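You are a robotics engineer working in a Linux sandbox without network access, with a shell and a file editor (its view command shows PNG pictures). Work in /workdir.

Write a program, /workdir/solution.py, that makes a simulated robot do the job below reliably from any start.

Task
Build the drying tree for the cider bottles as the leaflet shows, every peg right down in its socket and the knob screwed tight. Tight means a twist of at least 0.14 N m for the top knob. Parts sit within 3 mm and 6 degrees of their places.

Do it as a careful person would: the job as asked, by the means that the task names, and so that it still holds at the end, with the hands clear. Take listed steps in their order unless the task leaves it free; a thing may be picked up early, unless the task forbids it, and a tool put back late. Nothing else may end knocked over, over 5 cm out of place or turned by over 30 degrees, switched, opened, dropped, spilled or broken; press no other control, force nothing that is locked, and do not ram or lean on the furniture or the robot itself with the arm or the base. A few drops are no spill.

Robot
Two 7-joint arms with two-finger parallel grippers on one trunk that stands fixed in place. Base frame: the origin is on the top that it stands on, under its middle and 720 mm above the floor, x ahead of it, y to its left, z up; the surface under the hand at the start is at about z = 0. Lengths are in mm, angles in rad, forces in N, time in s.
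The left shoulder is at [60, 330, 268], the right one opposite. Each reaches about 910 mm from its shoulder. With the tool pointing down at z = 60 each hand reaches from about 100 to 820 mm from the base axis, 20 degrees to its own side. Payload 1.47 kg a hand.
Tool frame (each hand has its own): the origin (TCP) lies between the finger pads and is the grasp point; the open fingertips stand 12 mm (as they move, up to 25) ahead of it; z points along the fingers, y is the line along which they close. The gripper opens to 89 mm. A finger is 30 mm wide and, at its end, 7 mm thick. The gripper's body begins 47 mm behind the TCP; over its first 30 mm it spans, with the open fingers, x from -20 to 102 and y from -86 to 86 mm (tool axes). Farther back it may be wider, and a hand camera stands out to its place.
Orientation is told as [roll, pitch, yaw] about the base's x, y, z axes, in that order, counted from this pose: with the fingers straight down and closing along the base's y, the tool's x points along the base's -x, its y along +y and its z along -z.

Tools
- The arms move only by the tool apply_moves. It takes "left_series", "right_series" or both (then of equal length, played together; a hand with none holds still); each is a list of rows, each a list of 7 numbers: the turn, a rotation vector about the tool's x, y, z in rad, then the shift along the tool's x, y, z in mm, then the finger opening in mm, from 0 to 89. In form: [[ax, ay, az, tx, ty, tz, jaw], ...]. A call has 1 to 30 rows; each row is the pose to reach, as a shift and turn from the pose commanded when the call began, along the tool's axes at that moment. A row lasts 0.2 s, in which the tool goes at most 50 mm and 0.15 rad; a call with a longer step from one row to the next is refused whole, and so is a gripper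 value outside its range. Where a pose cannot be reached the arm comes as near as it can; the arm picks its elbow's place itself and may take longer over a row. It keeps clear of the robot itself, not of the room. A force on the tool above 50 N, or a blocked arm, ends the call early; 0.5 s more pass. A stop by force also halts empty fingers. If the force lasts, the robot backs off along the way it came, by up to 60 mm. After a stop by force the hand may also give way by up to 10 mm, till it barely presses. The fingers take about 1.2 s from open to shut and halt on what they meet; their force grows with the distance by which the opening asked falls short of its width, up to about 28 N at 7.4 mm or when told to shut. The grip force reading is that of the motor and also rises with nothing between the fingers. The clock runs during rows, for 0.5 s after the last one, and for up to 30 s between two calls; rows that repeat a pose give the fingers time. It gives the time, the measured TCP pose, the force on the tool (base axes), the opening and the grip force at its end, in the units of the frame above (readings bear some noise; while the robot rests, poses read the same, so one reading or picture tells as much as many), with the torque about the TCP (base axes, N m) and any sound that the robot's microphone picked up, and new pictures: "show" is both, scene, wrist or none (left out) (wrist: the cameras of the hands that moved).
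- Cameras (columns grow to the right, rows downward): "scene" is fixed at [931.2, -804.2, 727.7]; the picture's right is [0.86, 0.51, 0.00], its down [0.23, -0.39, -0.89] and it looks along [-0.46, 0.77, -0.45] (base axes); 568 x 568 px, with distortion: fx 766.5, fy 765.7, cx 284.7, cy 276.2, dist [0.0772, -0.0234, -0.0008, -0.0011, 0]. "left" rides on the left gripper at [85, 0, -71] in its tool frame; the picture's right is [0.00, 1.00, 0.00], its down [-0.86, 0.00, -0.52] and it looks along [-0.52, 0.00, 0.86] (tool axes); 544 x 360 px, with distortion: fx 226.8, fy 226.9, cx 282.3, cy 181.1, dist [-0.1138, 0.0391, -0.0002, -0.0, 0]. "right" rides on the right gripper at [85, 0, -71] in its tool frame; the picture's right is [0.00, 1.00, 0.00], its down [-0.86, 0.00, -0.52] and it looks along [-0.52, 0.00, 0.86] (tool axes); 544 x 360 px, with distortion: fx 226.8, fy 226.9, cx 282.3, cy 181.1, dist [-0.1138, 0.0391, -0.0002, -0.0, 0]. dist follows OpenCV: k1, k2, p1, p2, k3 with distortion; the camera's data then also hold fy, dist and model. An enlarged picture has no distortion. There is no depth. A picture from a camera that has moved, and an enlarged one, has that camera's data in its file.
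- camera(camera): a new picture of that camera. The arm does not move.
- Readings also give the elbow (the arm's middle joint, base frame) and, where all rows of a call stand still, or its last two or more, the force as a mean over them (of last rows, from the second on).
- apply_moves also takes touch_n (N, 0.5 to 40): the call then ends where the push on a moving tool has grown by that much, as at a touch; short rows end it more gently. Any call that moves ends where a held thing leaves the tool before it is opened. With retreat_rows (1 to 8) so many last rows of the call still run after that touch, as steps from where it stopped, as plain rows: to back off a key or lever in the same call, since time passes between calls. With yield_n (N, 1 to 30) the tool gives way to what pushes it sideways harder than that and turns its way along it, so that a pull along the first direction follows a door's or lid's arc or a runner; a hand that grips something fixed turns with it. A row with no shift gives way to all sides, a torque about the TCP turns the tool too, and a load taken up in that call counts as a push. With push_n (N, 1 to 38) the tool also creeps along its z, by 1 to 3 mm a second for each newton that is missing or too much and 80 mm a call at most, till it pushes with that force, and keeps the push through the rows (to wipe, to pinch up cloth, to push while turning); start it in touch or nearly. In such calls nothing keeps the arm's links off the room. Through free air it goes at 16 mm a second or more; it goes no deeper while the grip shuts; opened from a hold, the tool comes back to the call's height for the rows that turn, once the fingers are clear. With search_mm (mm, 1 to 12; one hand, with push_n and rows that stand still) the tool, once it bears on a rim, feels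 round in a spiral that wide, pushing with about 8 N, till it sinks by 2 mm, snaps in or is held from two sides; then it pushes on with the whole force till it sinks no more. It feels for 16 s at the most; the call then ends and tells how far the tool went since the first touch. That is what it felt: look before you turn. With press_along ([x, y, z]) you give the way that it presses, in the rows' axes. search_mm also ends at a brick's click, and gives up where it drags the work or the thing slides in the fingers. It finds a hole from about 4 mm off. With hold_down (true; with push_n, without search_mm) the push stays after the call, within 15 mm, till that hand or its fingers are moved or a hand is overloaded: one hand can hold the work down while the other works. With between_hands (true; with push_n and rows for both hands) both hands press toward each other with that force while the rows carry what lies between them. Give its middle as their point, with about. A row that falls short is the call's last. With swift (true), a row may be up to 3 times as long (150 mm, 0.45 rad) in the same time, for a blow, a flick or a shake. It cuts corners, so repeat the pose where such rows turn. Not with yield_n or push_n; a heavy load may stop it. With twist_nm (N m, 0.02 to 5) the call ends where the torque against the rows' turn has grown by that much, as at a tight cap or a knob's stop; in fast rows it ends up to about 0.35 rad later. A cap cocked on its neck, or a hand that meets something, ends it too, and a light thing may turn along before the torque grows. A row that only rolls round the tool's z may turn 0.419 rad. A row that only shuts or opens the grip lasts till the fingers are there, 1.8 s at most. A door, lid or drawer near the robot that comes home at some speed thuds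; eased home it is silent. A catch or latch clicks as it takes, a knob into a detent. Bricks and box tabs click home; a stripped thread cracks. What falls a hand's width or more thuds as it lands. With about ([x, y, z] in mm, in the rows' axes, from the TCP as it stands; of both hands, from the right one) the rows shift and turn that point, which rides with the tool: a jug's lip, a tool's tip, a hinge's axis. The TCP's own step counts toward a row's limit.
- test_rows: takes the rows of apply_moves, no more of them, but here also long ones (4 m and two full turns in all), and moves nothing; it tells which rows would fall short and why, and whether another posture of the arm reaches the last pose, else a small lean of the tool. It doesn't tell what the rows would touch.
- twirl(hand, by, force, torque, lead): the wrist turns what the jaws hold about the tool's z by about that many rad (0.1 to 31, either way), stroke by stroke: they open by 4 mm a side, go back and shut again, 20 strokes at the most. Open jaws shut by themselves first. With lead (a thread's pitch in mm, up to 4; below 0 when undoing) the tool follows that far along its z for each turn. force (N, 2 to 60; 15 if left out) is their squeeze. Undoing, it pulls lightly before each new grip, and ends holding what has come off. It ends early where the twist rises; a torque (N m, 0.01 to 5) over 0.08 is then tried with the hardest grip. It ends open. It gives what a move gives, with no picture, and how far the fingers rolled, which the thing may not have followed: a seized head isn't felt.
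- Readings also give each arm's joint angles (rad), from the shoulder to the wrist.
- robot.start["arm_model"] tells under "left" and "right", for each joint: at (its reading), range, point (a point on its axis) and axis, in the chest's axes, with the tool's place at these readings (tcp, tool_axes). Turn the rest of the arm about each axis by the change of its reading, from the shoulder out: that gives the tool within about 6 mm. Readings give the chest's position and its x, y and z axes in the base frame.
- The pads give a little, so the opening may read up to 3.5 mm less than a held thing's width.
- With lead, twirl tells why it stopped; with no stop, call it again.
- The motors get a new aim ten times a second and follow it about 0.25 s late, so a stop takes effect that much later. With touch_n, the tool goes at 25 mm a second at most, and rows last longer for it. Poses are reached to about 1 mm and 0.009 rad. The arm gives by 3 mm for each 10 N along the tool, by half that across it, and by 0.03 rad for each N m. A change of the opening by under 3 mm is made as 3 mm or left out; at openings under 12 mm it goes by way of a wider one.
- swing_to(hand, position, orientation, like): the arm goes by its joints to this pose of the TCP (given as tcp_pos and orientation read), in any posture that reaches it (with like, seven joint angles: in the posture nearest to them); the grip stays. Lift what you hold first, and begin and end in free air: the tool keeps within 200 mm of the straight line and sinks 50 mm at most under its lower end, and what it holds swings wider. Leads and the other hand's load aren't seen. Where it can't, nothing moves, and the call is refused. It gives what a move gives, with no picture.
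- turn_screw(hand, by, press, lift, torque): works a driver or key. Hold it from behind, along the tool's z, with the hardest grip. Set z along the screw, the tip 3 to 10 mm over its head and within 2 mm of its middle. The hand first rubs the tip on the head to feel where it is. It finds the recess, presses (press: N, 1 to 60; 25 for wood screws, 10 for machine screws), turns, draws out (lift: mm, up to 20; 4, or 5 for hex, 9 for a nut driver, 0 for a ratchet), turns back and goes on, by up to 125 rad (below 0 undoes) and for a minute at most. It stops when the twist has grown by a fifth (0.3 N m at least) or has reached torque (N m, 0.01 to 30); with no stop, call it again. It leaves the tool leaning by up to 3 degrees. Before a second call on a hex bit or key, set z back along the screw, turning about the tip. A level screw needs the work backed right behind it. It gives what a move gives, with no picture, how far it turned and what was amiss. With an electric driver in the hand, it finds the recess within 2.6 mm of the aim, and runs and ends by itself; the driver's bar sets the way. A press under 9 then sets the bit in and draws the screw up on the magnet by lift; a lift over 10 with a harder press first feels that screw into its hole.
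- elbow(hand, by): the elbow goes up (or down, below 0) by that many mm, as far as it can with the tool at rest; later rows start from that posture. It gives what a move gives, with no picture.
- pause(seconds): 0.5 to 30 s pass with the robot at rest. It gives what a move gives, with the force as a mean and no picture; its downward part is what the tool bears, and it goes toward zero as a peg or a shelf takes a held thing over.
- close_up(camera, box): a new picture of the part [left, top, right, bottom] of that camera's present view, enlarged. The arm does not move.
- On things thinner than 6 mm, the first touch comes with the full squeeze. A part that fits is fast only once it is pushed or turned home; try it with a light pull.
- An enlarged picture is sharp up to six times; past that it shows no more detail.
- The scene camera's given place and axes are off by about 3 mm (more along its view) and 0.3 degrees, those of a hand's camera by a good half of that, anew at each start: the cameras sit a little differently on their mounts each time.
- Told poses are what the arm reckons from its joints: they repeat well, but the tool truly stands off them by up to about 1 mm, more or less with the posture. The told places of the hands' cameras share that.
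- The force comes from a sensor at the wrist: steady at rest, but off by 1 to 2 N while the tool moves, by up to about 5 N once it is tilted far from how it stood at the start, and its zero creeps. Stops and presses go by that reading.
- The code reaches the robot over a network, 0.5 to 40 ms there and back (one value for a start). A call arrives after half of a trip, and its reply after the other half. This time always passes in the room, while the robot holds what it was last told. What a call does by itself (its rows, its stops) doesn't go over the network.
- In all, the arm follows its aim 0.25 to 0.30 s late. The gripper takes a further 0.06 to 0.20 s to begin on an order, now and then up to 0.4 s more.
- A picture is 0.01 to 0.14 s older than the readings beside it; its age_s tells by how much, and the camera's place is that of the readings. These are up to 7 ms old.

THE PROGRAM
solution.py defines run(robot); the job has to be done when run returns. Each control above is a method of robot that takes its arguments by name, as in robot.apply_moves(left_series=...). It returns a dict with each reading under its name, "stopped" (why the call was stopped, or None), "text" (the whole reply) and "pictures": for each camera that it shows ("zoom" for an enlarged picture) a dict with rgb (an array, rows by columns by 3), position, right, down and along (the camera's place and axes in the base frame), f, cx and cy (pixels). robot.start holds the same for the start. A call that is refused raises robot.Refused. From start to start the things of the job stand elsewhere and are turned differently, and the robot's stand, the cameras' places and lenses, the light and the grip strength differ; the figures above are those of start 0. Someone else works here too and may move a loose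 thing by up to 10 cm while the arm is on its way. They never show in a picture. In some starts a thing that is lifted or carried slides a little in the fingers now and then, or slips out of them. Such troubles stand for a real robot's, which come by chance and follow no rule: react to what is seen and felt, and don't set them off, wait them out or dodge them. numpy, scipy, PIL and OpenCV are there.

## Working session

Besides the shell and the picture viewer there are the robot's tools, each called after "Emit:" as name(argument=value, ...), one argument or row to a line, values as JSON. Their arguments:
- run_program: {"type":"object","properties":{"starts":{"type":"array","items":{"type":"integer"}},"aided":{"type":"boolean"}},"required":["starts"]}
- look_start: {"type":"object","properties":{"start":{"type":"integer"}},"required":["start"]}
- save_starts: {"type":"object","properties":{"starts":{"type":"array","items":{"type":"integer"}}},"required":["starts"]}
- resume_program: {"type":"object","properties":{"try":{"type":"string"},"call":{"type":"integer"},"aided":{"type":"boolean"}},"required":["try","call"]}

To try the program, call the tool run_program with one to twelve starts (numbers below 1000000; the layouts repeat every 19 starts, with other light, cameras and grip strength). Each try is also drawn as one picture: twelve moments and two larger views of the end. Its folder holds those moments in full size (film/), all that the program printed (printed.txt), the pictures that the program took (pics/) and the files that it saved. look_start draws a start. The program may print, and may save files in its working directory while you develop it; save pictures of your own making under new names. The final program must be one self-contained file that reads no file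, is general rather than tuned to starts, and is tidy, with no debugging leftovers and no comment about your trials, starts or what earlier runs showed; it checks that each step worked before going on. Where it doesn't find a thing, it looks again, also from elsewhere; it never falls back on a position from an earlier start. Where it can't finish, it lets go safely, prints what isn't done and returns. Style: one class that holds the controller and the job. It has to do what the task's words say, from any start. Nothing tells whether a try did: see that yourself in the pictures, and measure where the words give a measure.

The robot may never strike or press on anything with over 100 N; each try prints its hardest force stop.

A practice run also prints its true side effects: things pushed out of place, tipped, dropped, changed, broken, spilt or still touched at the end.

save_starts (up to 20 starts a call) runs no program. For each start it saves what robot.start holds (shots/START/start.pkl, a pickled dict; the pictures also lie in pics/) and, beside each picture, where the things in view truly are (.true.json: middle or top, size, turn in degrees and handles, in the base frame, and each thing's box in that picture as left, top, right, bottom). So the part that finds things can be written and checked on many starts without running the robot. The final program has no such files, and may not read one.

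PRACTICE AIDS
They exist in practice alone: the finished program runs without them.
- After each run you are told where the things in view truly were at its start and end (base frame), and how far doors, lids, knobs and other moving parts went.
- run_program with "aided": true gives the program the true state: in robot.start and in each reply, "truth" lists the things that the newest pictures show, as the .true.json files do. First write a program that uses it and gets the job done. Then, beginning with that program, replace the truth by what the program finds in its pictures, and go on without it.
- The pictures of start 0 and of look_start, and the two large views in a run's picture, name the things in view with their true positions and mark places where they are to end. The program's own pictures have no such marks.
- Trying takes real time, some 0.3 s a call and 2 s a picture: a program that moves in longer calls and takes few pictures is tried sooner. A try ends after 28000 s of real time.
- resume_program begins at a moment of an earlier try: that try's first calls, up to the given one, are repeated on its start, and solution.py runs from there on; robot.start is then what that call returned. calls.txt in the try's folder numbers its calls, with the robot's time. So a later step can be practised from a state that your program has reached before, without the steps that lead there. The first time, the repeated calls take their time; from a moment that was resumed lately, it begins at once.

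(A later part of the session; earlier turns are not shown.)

Emit:
run_program(
  starts=[1995,1996,1998,2000,2004,2005,2007,2008,2009,2010],
)

```text
start 1995: the program ran to its end; ended at 773 s after 403 calls; force stops 0; side effects: none; picture: runs/053_start1995/film.png
truly, at the start (base frame, mm): drip dish middle [292.0, 221.0, 35.0], turned 170.0 degrees; red tier middle [390.0, -150.0, 68.0], turned 82.0 degrees; green tier middle [291.0, 669.0, 63.0], turned -170.0 degrees; bottle peg middle [239.0, -95.0, 66.0], turned 77.0 degrees; bottle peg middle [251.0, -45.0, 66.0], turned 77.0 degrees; bottle peg middle [263.0, 6.0, 66.0], turned 77.0 degrees; bottle peg middle [188.0, -83.0, 66.0], turned 77.0 degrees; bottle peg middle [200.0, -33.0, 66.0], turned 77.0 degrees; bottle peg middle [212.0, 18.0, 66.0], turned 77.0 degrees; bottle peg middle [313.0, 405.0, 66.0], turned 87.0 degrees; bottle peg middle [316.0, 457.0, 66.0], turned 87.0 degrees; bottle peg middle [318.0, 509.0, 66.0], turned 87.0 degrees; bottle peg middle [261.0, 408.0, 66.0], turned 87.0 degrees; bottle peg middle [264.0, 460.0, 66.0], turned 87.0 degrees; bottle peg middle [267.0, 512.0, 66.0], turned 87.0 degrees; top knob middle [440.0, 601.0, 18.0], turned 54.0 degrees
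truly, at the end (base frame, mm): drip dish middle [292.0, 221.0, 35.0], turned 170.0 degrees; red tier middle [292.0, 221.0, 118.0], turned 110.0 degrees; green tier middle [292.0, 221.0, 228.0], turned 80.0 degrees; bottle peg middle [342.0, 179.0, 235.0], turned 124.0 degrees; bottle peg middle [334.0, 271.0, 121.0], turned 140.0 degrees; bottle peg middle [281.0, 156.0, 235.0], turned 102.0 degrees; bottle peg middle [354.0, 244.0, 235.0], turned 135.0 degrees; bottle peg middle [304.0, 286.0, 235.0], turned -171.0 degrees; bottle peg middle [230.0, 199.0, 235.0], turned 77.0 degrees; bottle peg middle [228.0, 232.0, 121.0], turned 106.0 degrees; bottle peg middle [243.0, 263.0, 236.0], turned 83.0 degrees; bottle peg middle [355.0, 211.0, 121.0], turned 81.0 degrees; bottle peg middle [251.0, 171.0, 121.0], turned -65.0 degrees; bottle peg middle [314.0, 161.0, 121.0], turned 44.0 degrees; bottle peg middle [269.0, 281.0, 121.0], turned 77.0 degrees; top knob middle [292.0, 221.0, 298.0], turned 141.0 degrees
The tree is built.

start 1996: the program ran to its end; ended at 844 s after 425 calls; force stops 0; side effects: none; picture: runs/053_start1996/film.png
truly, at the start (base frame, mm): drip dish middle [344.0, 94.0, 35.0], turned -132.0 degrees; red tier middle [270.0, -194.0, 68.0], turned -68.0 degrees; green tier middle [581.0, 35.0, 63.0], turned -130.0 degrees; bottle peg middle [91.0, -146.0, 66.0], turned 32.0 degrees; bottle peg middle [135.0, -118.0, 66.0], turned 32.0 degrees; bottle peg middle [179.0, -90.0, 66.0], turned 32.0 degrees; bottle peg middle [63.0, -102.0, 66.0], turned 32.0 degrees; bottle peg middle [107.0, -74.0, 66.0], turned 32.0 degrees; bottle peg middle [151.0, -46.0, 66.0], turned 32.0 degrees; bottle peg middle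 [510.0, 213.0, 66.0], turned 68.0 degrees; bottle peg middle [529.0, 261.0, 66.0], turned 68.0 degrees; bottle peg middle [549.0, 309.0, 66.0], turned 68.0 degrees; bottle peg middle [462.0, 232.0, 66.0], turned 68.0 degrees; bottle peg middle [481.0, 280.0, 66.0], turned 68.0 degrees; bottle peg middle [501.0, 328.0, 66.0], turned 68.0 degrees; top knob middle [778.0, 249.0, 18.0], turned 18.0 degrees
truly, at the end (base frame, mm): drip dish middle [344.0, 94.0, 35.0], turned -132.0 degrees; red tier middle [344.0, 94.0, 118.0], turned -12.0 degrees; green tier middle [344.0, 94.0, 228.0], turned -162.0 degrees; bottle peg middle [388.0, 142.0, 121.0], turned 83.0 degrees; bottle peg middle [301.0, 46.0, 121.0], turned 12.0 degrees; bottle peg middle [294.0, 138.0, 235.0], turned 29.0 degrees; bottle peg middle [407.0, 80.0, 121.0], turned 103.0 degrees; bottle peg middle [393.0, 50.0, 235.0], turned -3.0 degrees; bottle peg middle [281.0, 108.0, 121.0], turned 77.0 degrees; bottle peg middle [282.0, 75.0, 236.0], turned -19.0 degrees; bottle peg middle [406.0, 113.0, 236.0], turned 82.0 degrees; bottle peg middle [358.0, 157.0, 236.0], turned 78.0 degrees; bottle peg middle [324.0, 156.0, 121.0], turned 108.0 degrees; bottle peg middle [364.0, 33.0, 121.0], turned 19.0 degrees; bottle peg middle [329.0, 31.0, 236.0], turned -13.0 degrees; top knob middle [344.0, 94.0, 298.0], turned -12.0 degrees
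The tree is built.

start 1998: the program ran to its end; ended at 844 s after 421 calls; force stops 0; side effects: none; picture: runs/053_start1998/film.png
truly, at the start (base frame, mm): drip dish middle [428.0, 40.0, 35.0], turned 134.0 degrees; red tier middle [188.0, -134.0, 68.0], turned 1.0 degrees; green tier middle [638.0, 126.0, 63.0], turned -71.0 degrees; bottle peg middle [127.0, 4.0, 66.0], turned 43.0 degrees; bottle peg middle [166.0, 40.0, 66.0], turned 43.0 degrees; bottle peg middle [204.0, 75.0, 66.0], turned 43.0 degrees; bottle peg middle [92.0, 43.0, 66.0], turned 43.0 degrees; bottle peg middle [130.0, 78.0, 66.0], turned 43.0 degrees; bottle peg middle [169.0, 113.0, 66.0], turned 43.0 degrees; bottle peg middle [552.0, 291.0, 66.0], turned 12.0 degrees; bottle peg middle [603.0, 302.0, 66.0], turned 12.0 degrees; bottle peg middle [654.0, 313.0, 66.0], turned 12.0 degrees; bottle peg middle [541.0, 342.0, 66.0], turned 12.0 degrees; bottle peg middle [592.0, 353.0, 66.0], turned 12.0 degrees; bottle peg middle [643.0, 364.0, 66.0], turned 12.0 degrees; top knob middle [760.0, 230.0, 18.0], turned 32.0 degrees
truly, at the end (base frame, mm): drip dish middle [428.0, 40.0, 35.0], turned 134.0 degrees; red tier middle [428.0, 40.0, 118.0], turned 73.0 degrees; green tier middle [428.0, 40.0, 228.0], turned -78.0 degrees; bottle peg middle [365.0, 25.0, 121.0], turned -22.0 degrees; bottle peg middle [366.0, 60.0, 235.0], turned 39.0 degrees; bottle peg middle [490.0, 18.0, 235.0], turned -92.0 degrees; bottle peg middle [384.0, 87.0, 121.0], turned 69.0 degrees; bottle peg middle [472.0, -7.0, 121.0], turned -12.0 degrees; bottle peg middle [442.0, -25.0, 235.0], turned -10.0 degrees; bottle peg middle [380.0, -4.0, 236.0], turned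 -74.0 degrees; bottle peg middle [409.0, -22.0, 121.0], turned -17.0 degrees; bottle peg middle [415.0, 103.0, 236.0], turned 12.0 degrees; bottle peg middle [447.0, 102.0, 121.0], turned 9.0 degrees; bottle peg middle [477.0, 83.0, 236.0], turned -23.0 degrees; bottle peg middle [491.0, 54.0, 121.0], turned 13.0 degrees; top knob middle [428.0, 40.0, 298.0], turned 41.0 degrees
The tree is built.

start 2000: the program ran to its end; ended at 844 s after 434 calls; force stops 0; side effects: none; picture: runs/053_start2000/film.png
truly, at the start (base frame, mm): drip dish middle [416.0, 66.0, 35.0], turned -126.0 degrees; red tier middle [329.0, -200.0, 68.0], turned 38.0 degrees; green tier middle [639.0, 185.0, 63.0], turned 175.0 degrees; bottle peg middle [158.0, -134.0, 66.0], turned 57.0 degrees; bottle peg middle [186.0, -90.0, 66.0], turned 57.0 degrees; bottle peg middle [215.0, -47.0, 66.0], turned 57.0 degrees; bottle peg middle [114.0, -105.0, 66.0], turned 57.0 degrees; bottle peg middle [143.0, -62.0, 66.0], turned 57.0 degrees; bottle peg middle [171.0, -18.0, 66.0], turned 57.0 degrees; bottle peg middle [520.0, 319.0, 66.0], turned 26.0 degrees; bottle peg middle [567.0, 341.0, 66.0], turned 26.0 degrees; bottle peg middle [614.0, 364.0, 66.0], turned 26.0 degrees; bottle peg middle [497.0, 365.0, 66.0], turned 26.0 degrees; bottle peg middle [544.0, 388.0, 66.0], turned 26.0 degrees; bottle peg middle [591.0, 411.0, 66.0], turned 26.0 degrees; top knob middle [767.0, 287.0, 18.0], turned -37.0 degrees
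truly, at the end (base frame, mm): drip dish middle [416.0, 66.0, 35.0], turned -126.0 degrees; red tier middle [415.0, 65.0, 118.0], turned 54.0 degrees; green tier middle [415.0, 66.0, 228.0], turned 144.0 degrees; bottle peg middle [355.0, 38.0, 235.0], turned 67.0 degrees; bottle peg middle [352.0, 72.0, 121.0], turned 58.0 degrees; bottle peg middle [362.0, 105.0, 235.0], turned 98.0 degrees; bottle peg middle [408.0, 0.0, 235.0], turned 78.0 degrees; bottle peg middle [442.0, 7.0, 121.0], turned -3.0 degrees; bottle peg middle [468.0, 26.0, 235.0], turned 20.0 degrees; bottle peg middle [390.0, 124.0, 121.0], turned -1.0 degrees; bottle peg middle [454.0, 117.0, 121.0], turned 18.0 degrees; bottle peg middle [480.0, 59.0, 121.0], turned -41.0 degrees; bottle peg middle [422.0, 130.0, 236.0], turned 20.0 degrees; bottle peg middle [378.0, 13.0, 121.0], turned -36.0 degrees; bottle peg middle [474.0, 92.0, 236.0], turned -12.0 degrees; top knob middle [415.0, 66.0, 298.0], turned -66.0 degrees
Setback: the red is not where it was
The tree is built.

start 2004: the program ran to its end; ended at 831 s after 434 calls; force stops 0; side effects: none; picture: runs/053_start2004/film.png
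truly, at the start (base frame, mm): drip dish middle [357.0, 84.0, 35.0], turned 61.0 degrees; red tier middle [268.0, -221.0, 68.0], turned 164.0 degrees; green tier middle [645.0, 145.0, 63.0], turned 43.0 degrees; bottle peg middle [140.0, -163.0, 66.0], turned 35.0 degrees; bottle peg middle [183.0, -133.0, 66.0], turned 35.0 degrees; bottle peg middle [225.0, -103.0, 66.0], turned 35.0 degrees; bottle peg middle [110.0, -120.0, 66.0], turned 35.0 degrees; bottle peg middle [153.0, -90.0, 66.0], turned 35.0 degrees; bottle peg middle [195.0, -60.0, 66.0], turned 35.0 degrees; bottle peg middle [569.0, 275.0, 66.0], turned 36.0 degrees; bottle peg middle [611.0, 305.0, 66.0], turned 36.0 degrees; bottle peg middle [653.0, 336.0, 66.0], turned 36.0 degrees; bottle peg middle [538.0, 317.0, 66.0], turned 36.0 degrees; bottle peg middle [580.0, 347.0, 66.0], turned 36.0 degrees; bottle peg middle [622.0, 378.0, 66.0], turned 36.0 degrees; top knob middle [774.0, 284.0, 18.0], turned 28.0 degrees
truly, at the end (base frame, mm): drip dish middle [357.0, 84.0, 35.0], turned 61.0 degrees; red tier middle [357.0, 84.0, 118.0], turned -180.0 degrees; green tier middle [357.0, 84.0, 228.0], turned 31.0 degrees; bottle peg middle [390.0, 28.0, 121.0], turned 85.0 degrees; bottle peg middle [293.0, 83.0, 121.0], turned 21.0 degrees; bottle peg middle [324.0, 140.0, 121.0], turned 30.0 degrees; bottle peg middle [355.0, 150.0, 235.0], turned 138.0 degrees; bottle peg middle [415.0, 53.0, 235.0], turned 48.0 degrees; bottle peg middle [299.0, 115.0, 235.0], turned 40.0 degrees; bottle peg middle [302.0, 51.0, 236.0], turned -36.0 degrees; bottle peg middle [389.0, 140.0, 121.0], turned 26.0 degrees; bottle peg middle [413.0, 118.0, 236.0], turned 32.0 degrees; bottle peg middle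 [421.0, 84.0, 121.0], turned 0.0 degrees; bottle peg middle [359.0, 19.0, 236.0], turned -24.0 degrees; bottle peg middle [325.0, 27.0, 121.0], turned -78.0 degrees; top knob middle [357.0, 84.0, 298.0], turned -28.0 degrees
The tree is built.

start 2005: the program ran to its end; ended at 841 s after 418 calls; force stops 0; side effects: none; picture: runs/053_start2005/film.png
truly, at the start (base frame, mm): drip dish middle [426.0, 75.0, 35.0], turned -129.0 degrees; red tier middle [316.0, -134.0, 68.0], turned 65.0 degrees; green tier middle [696.0, 185.0, 63.0], turned 71.0 degrees; bottle peg middle [142.0, -79.0, 66.0], turned 35.0 degrees; bottle peg middle [185.0, -49.0, 66.0], turned 35.0 degrees; bottle peg middle [228.0, -20.0, 66.0], turned 35.0 degrees; bottle peg middle [113.0, -37.0, 66.0], turned 35.0 degrees; bottle peg middle [155.0, -7.0, 66.0], turned 35.0 degrees; bottle peg middle [198.0, 23.0, 66.0], turned 35.0 degrees; bottle peg middle [602.0, 280.0, 66.0], turned 54.0 degrees; bottle peg middle [632.0, 322.0, 66.0], turned 54.0 degrees; bottle peg middle [663.0, 364.0, 66.0], turned 54.0 degrees; bottle peg middle [560.0, 310.0, 66.0], turned 54.0 degrees; bottle peg middle [590.0, 353.0, 66.0], turned 54.0 degrees; bottle peg middle [621.0, 395.0, 66.0], turned 54.0 degrees; top knob middle [800.0, 264.0, 18.0], turned 17.0 degrees
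truly, at the end (base frame, mm): drip dish middle [426.0, 75.0, 35.0], turned -129.0 degrees; red tier middle [426.0, 76.0, 118.0], turned 110.0 degrees; green tier middle [427.0, 76.0, 228.0], turned 20.0 degrees; bottle peg middle [405.0, 136.0, 121.0], turned 75.0 degrees; bottle peg middle [448.0, 15.0, 121.0], turned -37.0 degrees; bottle peg middle [363.0, 87.0, 121.0], turned 55.0 degrees; bottle peg middle [384.0, 26.0, 121.0], turned -17.0 degrees; bottle peg middle [477.0, 33.0, 235.0], turned 17.0 degrees; bottle peg middle [375.0, 118.0, 235.0], turned 56.0 degrees; bottle peg middle [415.0, 12.0, 236.0], turned 15.0 degrees; bottle peg middle [487.0, 98.0, 236.0], turned 85.0 degrees; bottle peg middle [490.0, 65.0, 121.0], turned 81.0 degrees; bottle peg middle [468.0, 125.0, 121.0], turned 50.0 degrees; bottle peg middle [438.0, 139.0, 236.0], turned 45.0 degrees; bottle peg middle [365.0, 54.0, 235.0], turned -47.0 degrees; top knob middle [427.0, 76.0, 298.0], turned 50.0 degrees
The tree is built.

start 2007: the program ran to its end; ended at 842 s after 426 calls; force stops 0; side effects: none; picture: runs/053_start2007/film.png
truly, at the start (base frame, mm): drip dish middle [369.0, 67.0, 35.0], turned -34.0 degrees; red tier middle [197.0, -245.0, 68.0], turned 117.0 degrees; green tier middle [639.0, 185.0, 63.0], turned -102.0 degrees; bottle peg middle [152.0, -141.0, 66.0], turned 50.0 degrees; bottle peg middle [185.0, -101.0, 66.0], turned 50.0 degrees; bottle peg middle [219.0, -62.0, 66.0], turned 50.0 degrees; bottle peg middle [112.0, -108.0, 66.0], turned 50.0 degrees; bottle peg middle [145.0, -68.0, 66.0], turned 50.0 degrees; bottle peg middle [179.0, -28.0, 66.0], turned 50.0 degrees; bottle peg middle [440.0, 276.0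, 66.0], turned 23.0 degrees; bottle peg middle [488.0, 296.0, 66.0], turned 23.0 degrees; bottle peg middle [536.0, 317.0, 66.0], turned 23.0 degrees; bottle peg middle [420.0, 324.0, 66.0], turned 23.0 degrees; bottle peg middle [468.0, 344.0, 66.0], turned 23.0 degrees; bottle peg middle [516.0, 365.0, 66.0], turned 23.0 degrees; top knob middle [734.0, 329.0, 18.0], turned -87.0 degrees
truly, at the end (base frame, mm): drip dish middle [369.0, 67.0, 35.0], turned -34.0 degrees; red tier middle [369.0, 67.0, 118.0], turned 85.0 degrees; green tier middle [369.0, 67.0, 228.0], turned -125.0 degrees; bottle peg middle [434.0, 63.0, 235.0], turned 149.0 degrees; bottle peg middle [303.0, 72.0, 235.0], turned 69.0 degrees; bottle peg middle [316.0, 104.0, 121.0], turned 56.0 degrees; bottle peg middle [427.0, 95.0, 121.0], turned 115.0 degrees; bottle peg middle [422.0, 30.0, 121.0], turned 0.0 degrees; bottle peg middle [396.0, 7.0, 235.0], turned -5.0 degrees; bottle peg middle [332.0, 14.0, 236.0], turned -36.0 degrees; bottle peg middle [341.0, 127.0, 235.0], turned 25.0 degrees; bottle peg middle [406.0, 121.0, 236.0], turned 20.0 degrees; bottle peg middle [363.0, 2.0, 121.0], turned -5.0 degrees; bottle peg middle [310.0, 40.0, 121.0], turned -66.0 degrees; bottle peg middle [374.0, 131.0, 121.0], turned 21.0 degrees; top knob middle [369.0, 67.0, 298.0], turned -154.0 degrees
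Setback: the knob is not where it was
The tree is built.

start 2008: the program ran to its end; ended at 822 s after 432 calls; force stops 0; side effects: none; picture: runs/053_start2008/film.png
truly, at the start (base frame, mm): drip dish middle [257.0, 291.0, 35.0], turned -90.0 degrees; red tier middle [464.0, 33.0, 68.0], turned 18.0 degrees; green tier middle [483.0, 465.0, 63.0], turned 91.0 degrees; bottle peg middle [258.0, -56.0, 66.0], turned 106.0 degrees; bottle peg middle [244.0, -6.0, 66.0], turned 106.0 degrees; bottle peg middle [230.0, 44.0, 66.0], turned 106.0 degrees; bottle peg middle [208.0, -70.0, 66.0], turned 106.0 degrees; bottle peg middle [194.0, -20.0, 66.0], turned 106.0 degrees; bottle peg middle [180.0, 31.0, 66.0], turned 106.0 degrees; bottle peg middle [249.0, 483.0, 66.0], turned 86.0 degrees; bottle peg middle [252.0, 535.0, 66.0], turned 86.0 degrees; bottle peg middle [256.0, 587.0, 66.0], turned 86.0 degrees; bottle peg middle [197.0, 486.0, 66.0], turned 86.0 degrees; bottle peg middle [201.0, 538.0, 66.0], turned 86.0 degrees; bottle peg middle [204.0, 590.0, 66.0], turned 86.0 degrees; top knob middle [464.0, 570.0, 18.0], turned 101.0 degrees
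truly, at the end (base frame, mm): drip dish middle [300.0, 276.0, 35.0], turned -92.0 degrees; red tier middle [300.0, 276.0, 118.0], turned 28.0 degrees; green tier middle [300.0, 276.0, 228.0], turned 57.0 degrees; bottle peg middle [303.0, 340.0, 121.0], turned -157.0 degrees; bottle peg middle [269.0, 334.0, 235.0], turned -171.0 degrees; bottle peg middle [357.0, 306.0, 121.0], turned 173.0 degrees; bottle peg middle [336.0, 331.0, 235.0], turned -158.0 degrees; bottle peg middle [234.0, 279.0, 235.0], turned 62.0 degrees; bottle peg middle [243.0, 246.0, 121.0], turned 94.0 degrees; bottle peg middle [245.0, 310.0, 121.0], turned 148.0 degrees; bottle peg middle [354.0, 241.0, 121.0], turned 32.0 degrees; bottle peg middle [329.0, 219.0, 236.0], turned 2.0 degrees; bottle peg middle [296.0, 211.0, 121.0], turned -59.0 degrees; bottle peg middle [364.0, 273.0, 236.0], turned 32.0 degrees; bottle peg middle [265.0, 222.0, 236.0], turned -34.0 degrees; top knob middle [300.0, 276.0, 298.0], turned 178.0 degrees
The tree is built.

start 2009: the program ran to its end; ended at 875 s after 441 calls; force stops 0; side effects: none; picture: runs/053_start2009/film.png
truly, at the start (base frame, mm): drip dish middle [412.0, 155.0, 35.0], turned 137.0 degrees; red tier middle [219.0, -128.0, 68.0], turned -12.0 degrees; green tier middle [617.0, 311.0, 63.0], turned 34.0 degrees; bottle peg middle [109.0, 33.0, 66.0], turned 40.0 degrees; bottle peg middle [149.0, 66.0, 66.0], turned 40.0 degrees; bottle peg middle [189.0, 99.0, 66.0], turned 40.0 degrees; bottle peg middle [76.0, 73.0, 66.0], turned 40.0 degrees; bottle peg middle [116.0, 106.0, 66.0], turned 40.0 degrees; bottle peg middle [156.0, 139.0, 66.0], turned 40.0 degrees; bottle peg middle [491.0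, 413.0, 66.0], turned 49.0 degrees; bottle peg middle [525.0, 452.0, 66.0], turned 49.0 degrees; bottle peg middle [558.0, 492.0, 66.0], turned 49.0 degrees; bottle peg middle [451.0, 447.0, 66.0], turned 49.0 degrees; bottle peg middle [485.0, 486.0, 66.0], turned 49.0 degrees; bottle peg middle [519.0, 526.0, 66.0], turned 49.0 degrees; top knob middle [810.0, 327.0, 18.0], turned 153.0 degrees
truly, at the end (base frame, mm): drip dish middle [412.0, 155.0, 35.0], turned 137.0 degrees; red tier middle [412.0, 154.0, 118.0], turned 17.0 degrees; green tier middle [412.0, 154.0, 228.0], turned -13.0 degrees; bottle peg middle [473.0, 173.0, 121.0], turned 52.0 degrees; bottle peg middle [476.0, 140.0, 235.0], turned -151.0 degrees; bottle peg middle [365.0, 199.0, 121.0], turned 47.0 degrees; bottle peg middle [431.0, 91.0, 235.0], turned -6.0 degrees; bottle peg middle [350.0, 137.0, 121.0], turned 82.0 degrees; bottle peg middle [348.0, 170.0, 235.0], turned 46.0 degrees; bottle peg middle [457.0, 202.0, 236.0], turned 46.0 degrees; bottle peg middle [427.0, 217.0, 121.0], turned 41.0 degrees; bottle peg middle [397.0, 91.0, 121.0], turned -15.0 degrees; bottle peg middle [459.0, 110.0, 121.0], turned 47.0 degrees; bottle peg middle [367.0, 108.0, 236.0], turned -46.0 degrees; bottle peg middle [394.0, 216.0, 236.0], turned 17.0 degrees; top knob middle [412.0, 154.0, 298.0], turned -163.0 degrees
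The tree is built.

start 2010: the program ran to its end; ended at 818 s after 405 calls; force stops 0; side effects: none; picture: runs/053_start2010/film.png
truly, at the start (base frame, mm): drip dish middle [392.0, 140.0, 35.0], turned 47.0 degrees; red tier middle [342.0, -131.0, 68.0], turned 119.0 degrees; green tier middle [689.0, 159.0, 63.0], turned 146.0 degrees; bottle peg middle [210.0, -107.0, 66.0], turned 68.0 degrees; bottle peg middle [230.0, -59.0, 66.0], turned 68.0 degrees; bottle peg middle [249.0, -11.0, 66.0], turned 68.0 degrees; bottle peg middle [162.0, -87.0, 66.0], turned 68.0 degrees; bottle peg middle [181.0, -39.0, 66.0], turned 68.0 degrees; bottle peg middle [201.0, 9.0, 66.0], turned 68.0 degrees; bottle peg middle [615.0, 269.0, 66.0], turned 35.0 degrees; bottle peg middle [658.0, 299.0, 66.0], turned 35.0 degrees; bottle peg middle [701.0, 329.0, 66.0], turned 35.0 degrees; bottle peg middle [585.0, 312.0, 66.0], turned 35.0 degrees; bottle peg middle [628.0, 342.0, 66.0], turned 35.0 degrees; bottle peg middle [671.0, 371.0, 66.0], turned 35.0 degrees; top knob middle [782.0, 210.0, 18.0], turned 59.0 degrees
truly, at the end (base frame, mm): drip dish middle [392.0, 140.0, 35.0], turned 47.0 degrees; red tier middle [392.0, 140.0, 118.0], turned 166.0 degrees; green tier middle [392.0, 140.0, 228.0], turned 136.0 degrees; bottle peg middle [455.0, 124.0, 121.0], turned 101.0 degrees; bottle peg middle [375.0, 77.0, 235.0], turned 64.0 degrees; bottle peg middle [330.0, 156.0, 121.0], turned 101.0 degrees; bottle peg middle [438.0, 186.0, 121.0], turned 161.0 degrees; bottle peg middle [345.0, 187.0, 235.0], turned 64.0 degrees; bottle peg middle [439.0, 94.0, 235.0], turned 20.0 degrees; bottle peg middle [330.0, 122.0, 236.0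], turned -37.0 degrees; bottle peg middle [375.0, 202.0, 121.0], turned 16.0 degrees; bottle peg middle [407.0, 202.0, 236.0], turned 41.0 degrees; bottle peg middle [410.0, 78.0, 121.0], turned -9.0 degrees; bottle peg middle [454.0, 158.0, 236.0], turned 15.0 degrees; bottle peg middle [347.0, 94.0, 121.0], turned -45.0 degrees; top knob middle [392.0, 140.0, 298.0], turned 135.0 degrees
The tree is built.
```

View /workdir/runs/053_start2007/film.png

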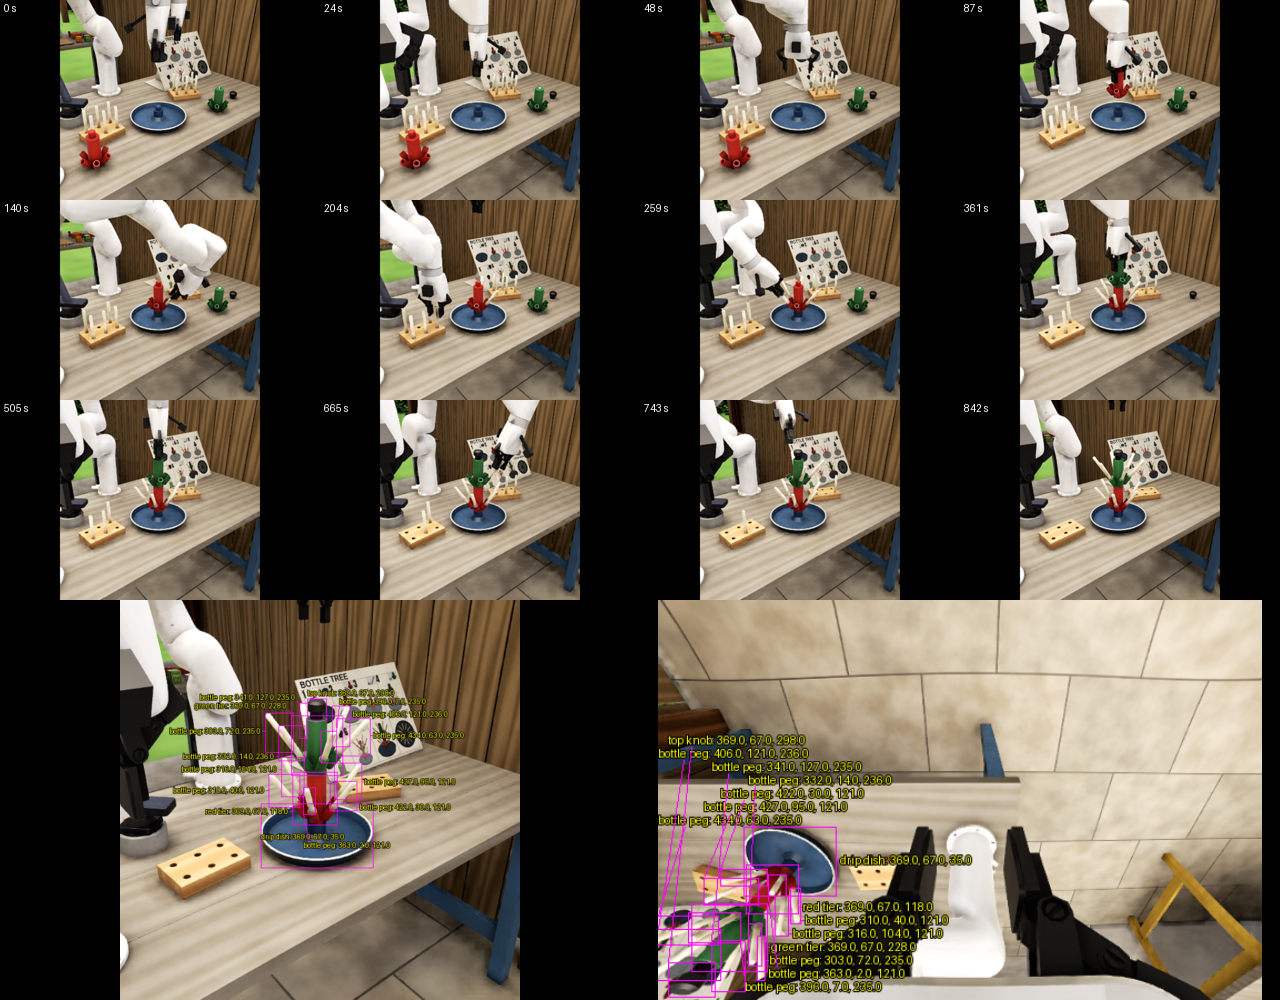

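```bash
cd /workdir && cmp solution.py runs/053_start2010/solution.py && echo same-as-tested; cat runs/053_*/printed.txt | sort | uniq -c
```

```text
same-as-tested
      1 Setback: the knob is not where it was
      1 Setback: the red is not where it was
     10 The tree is built.
```

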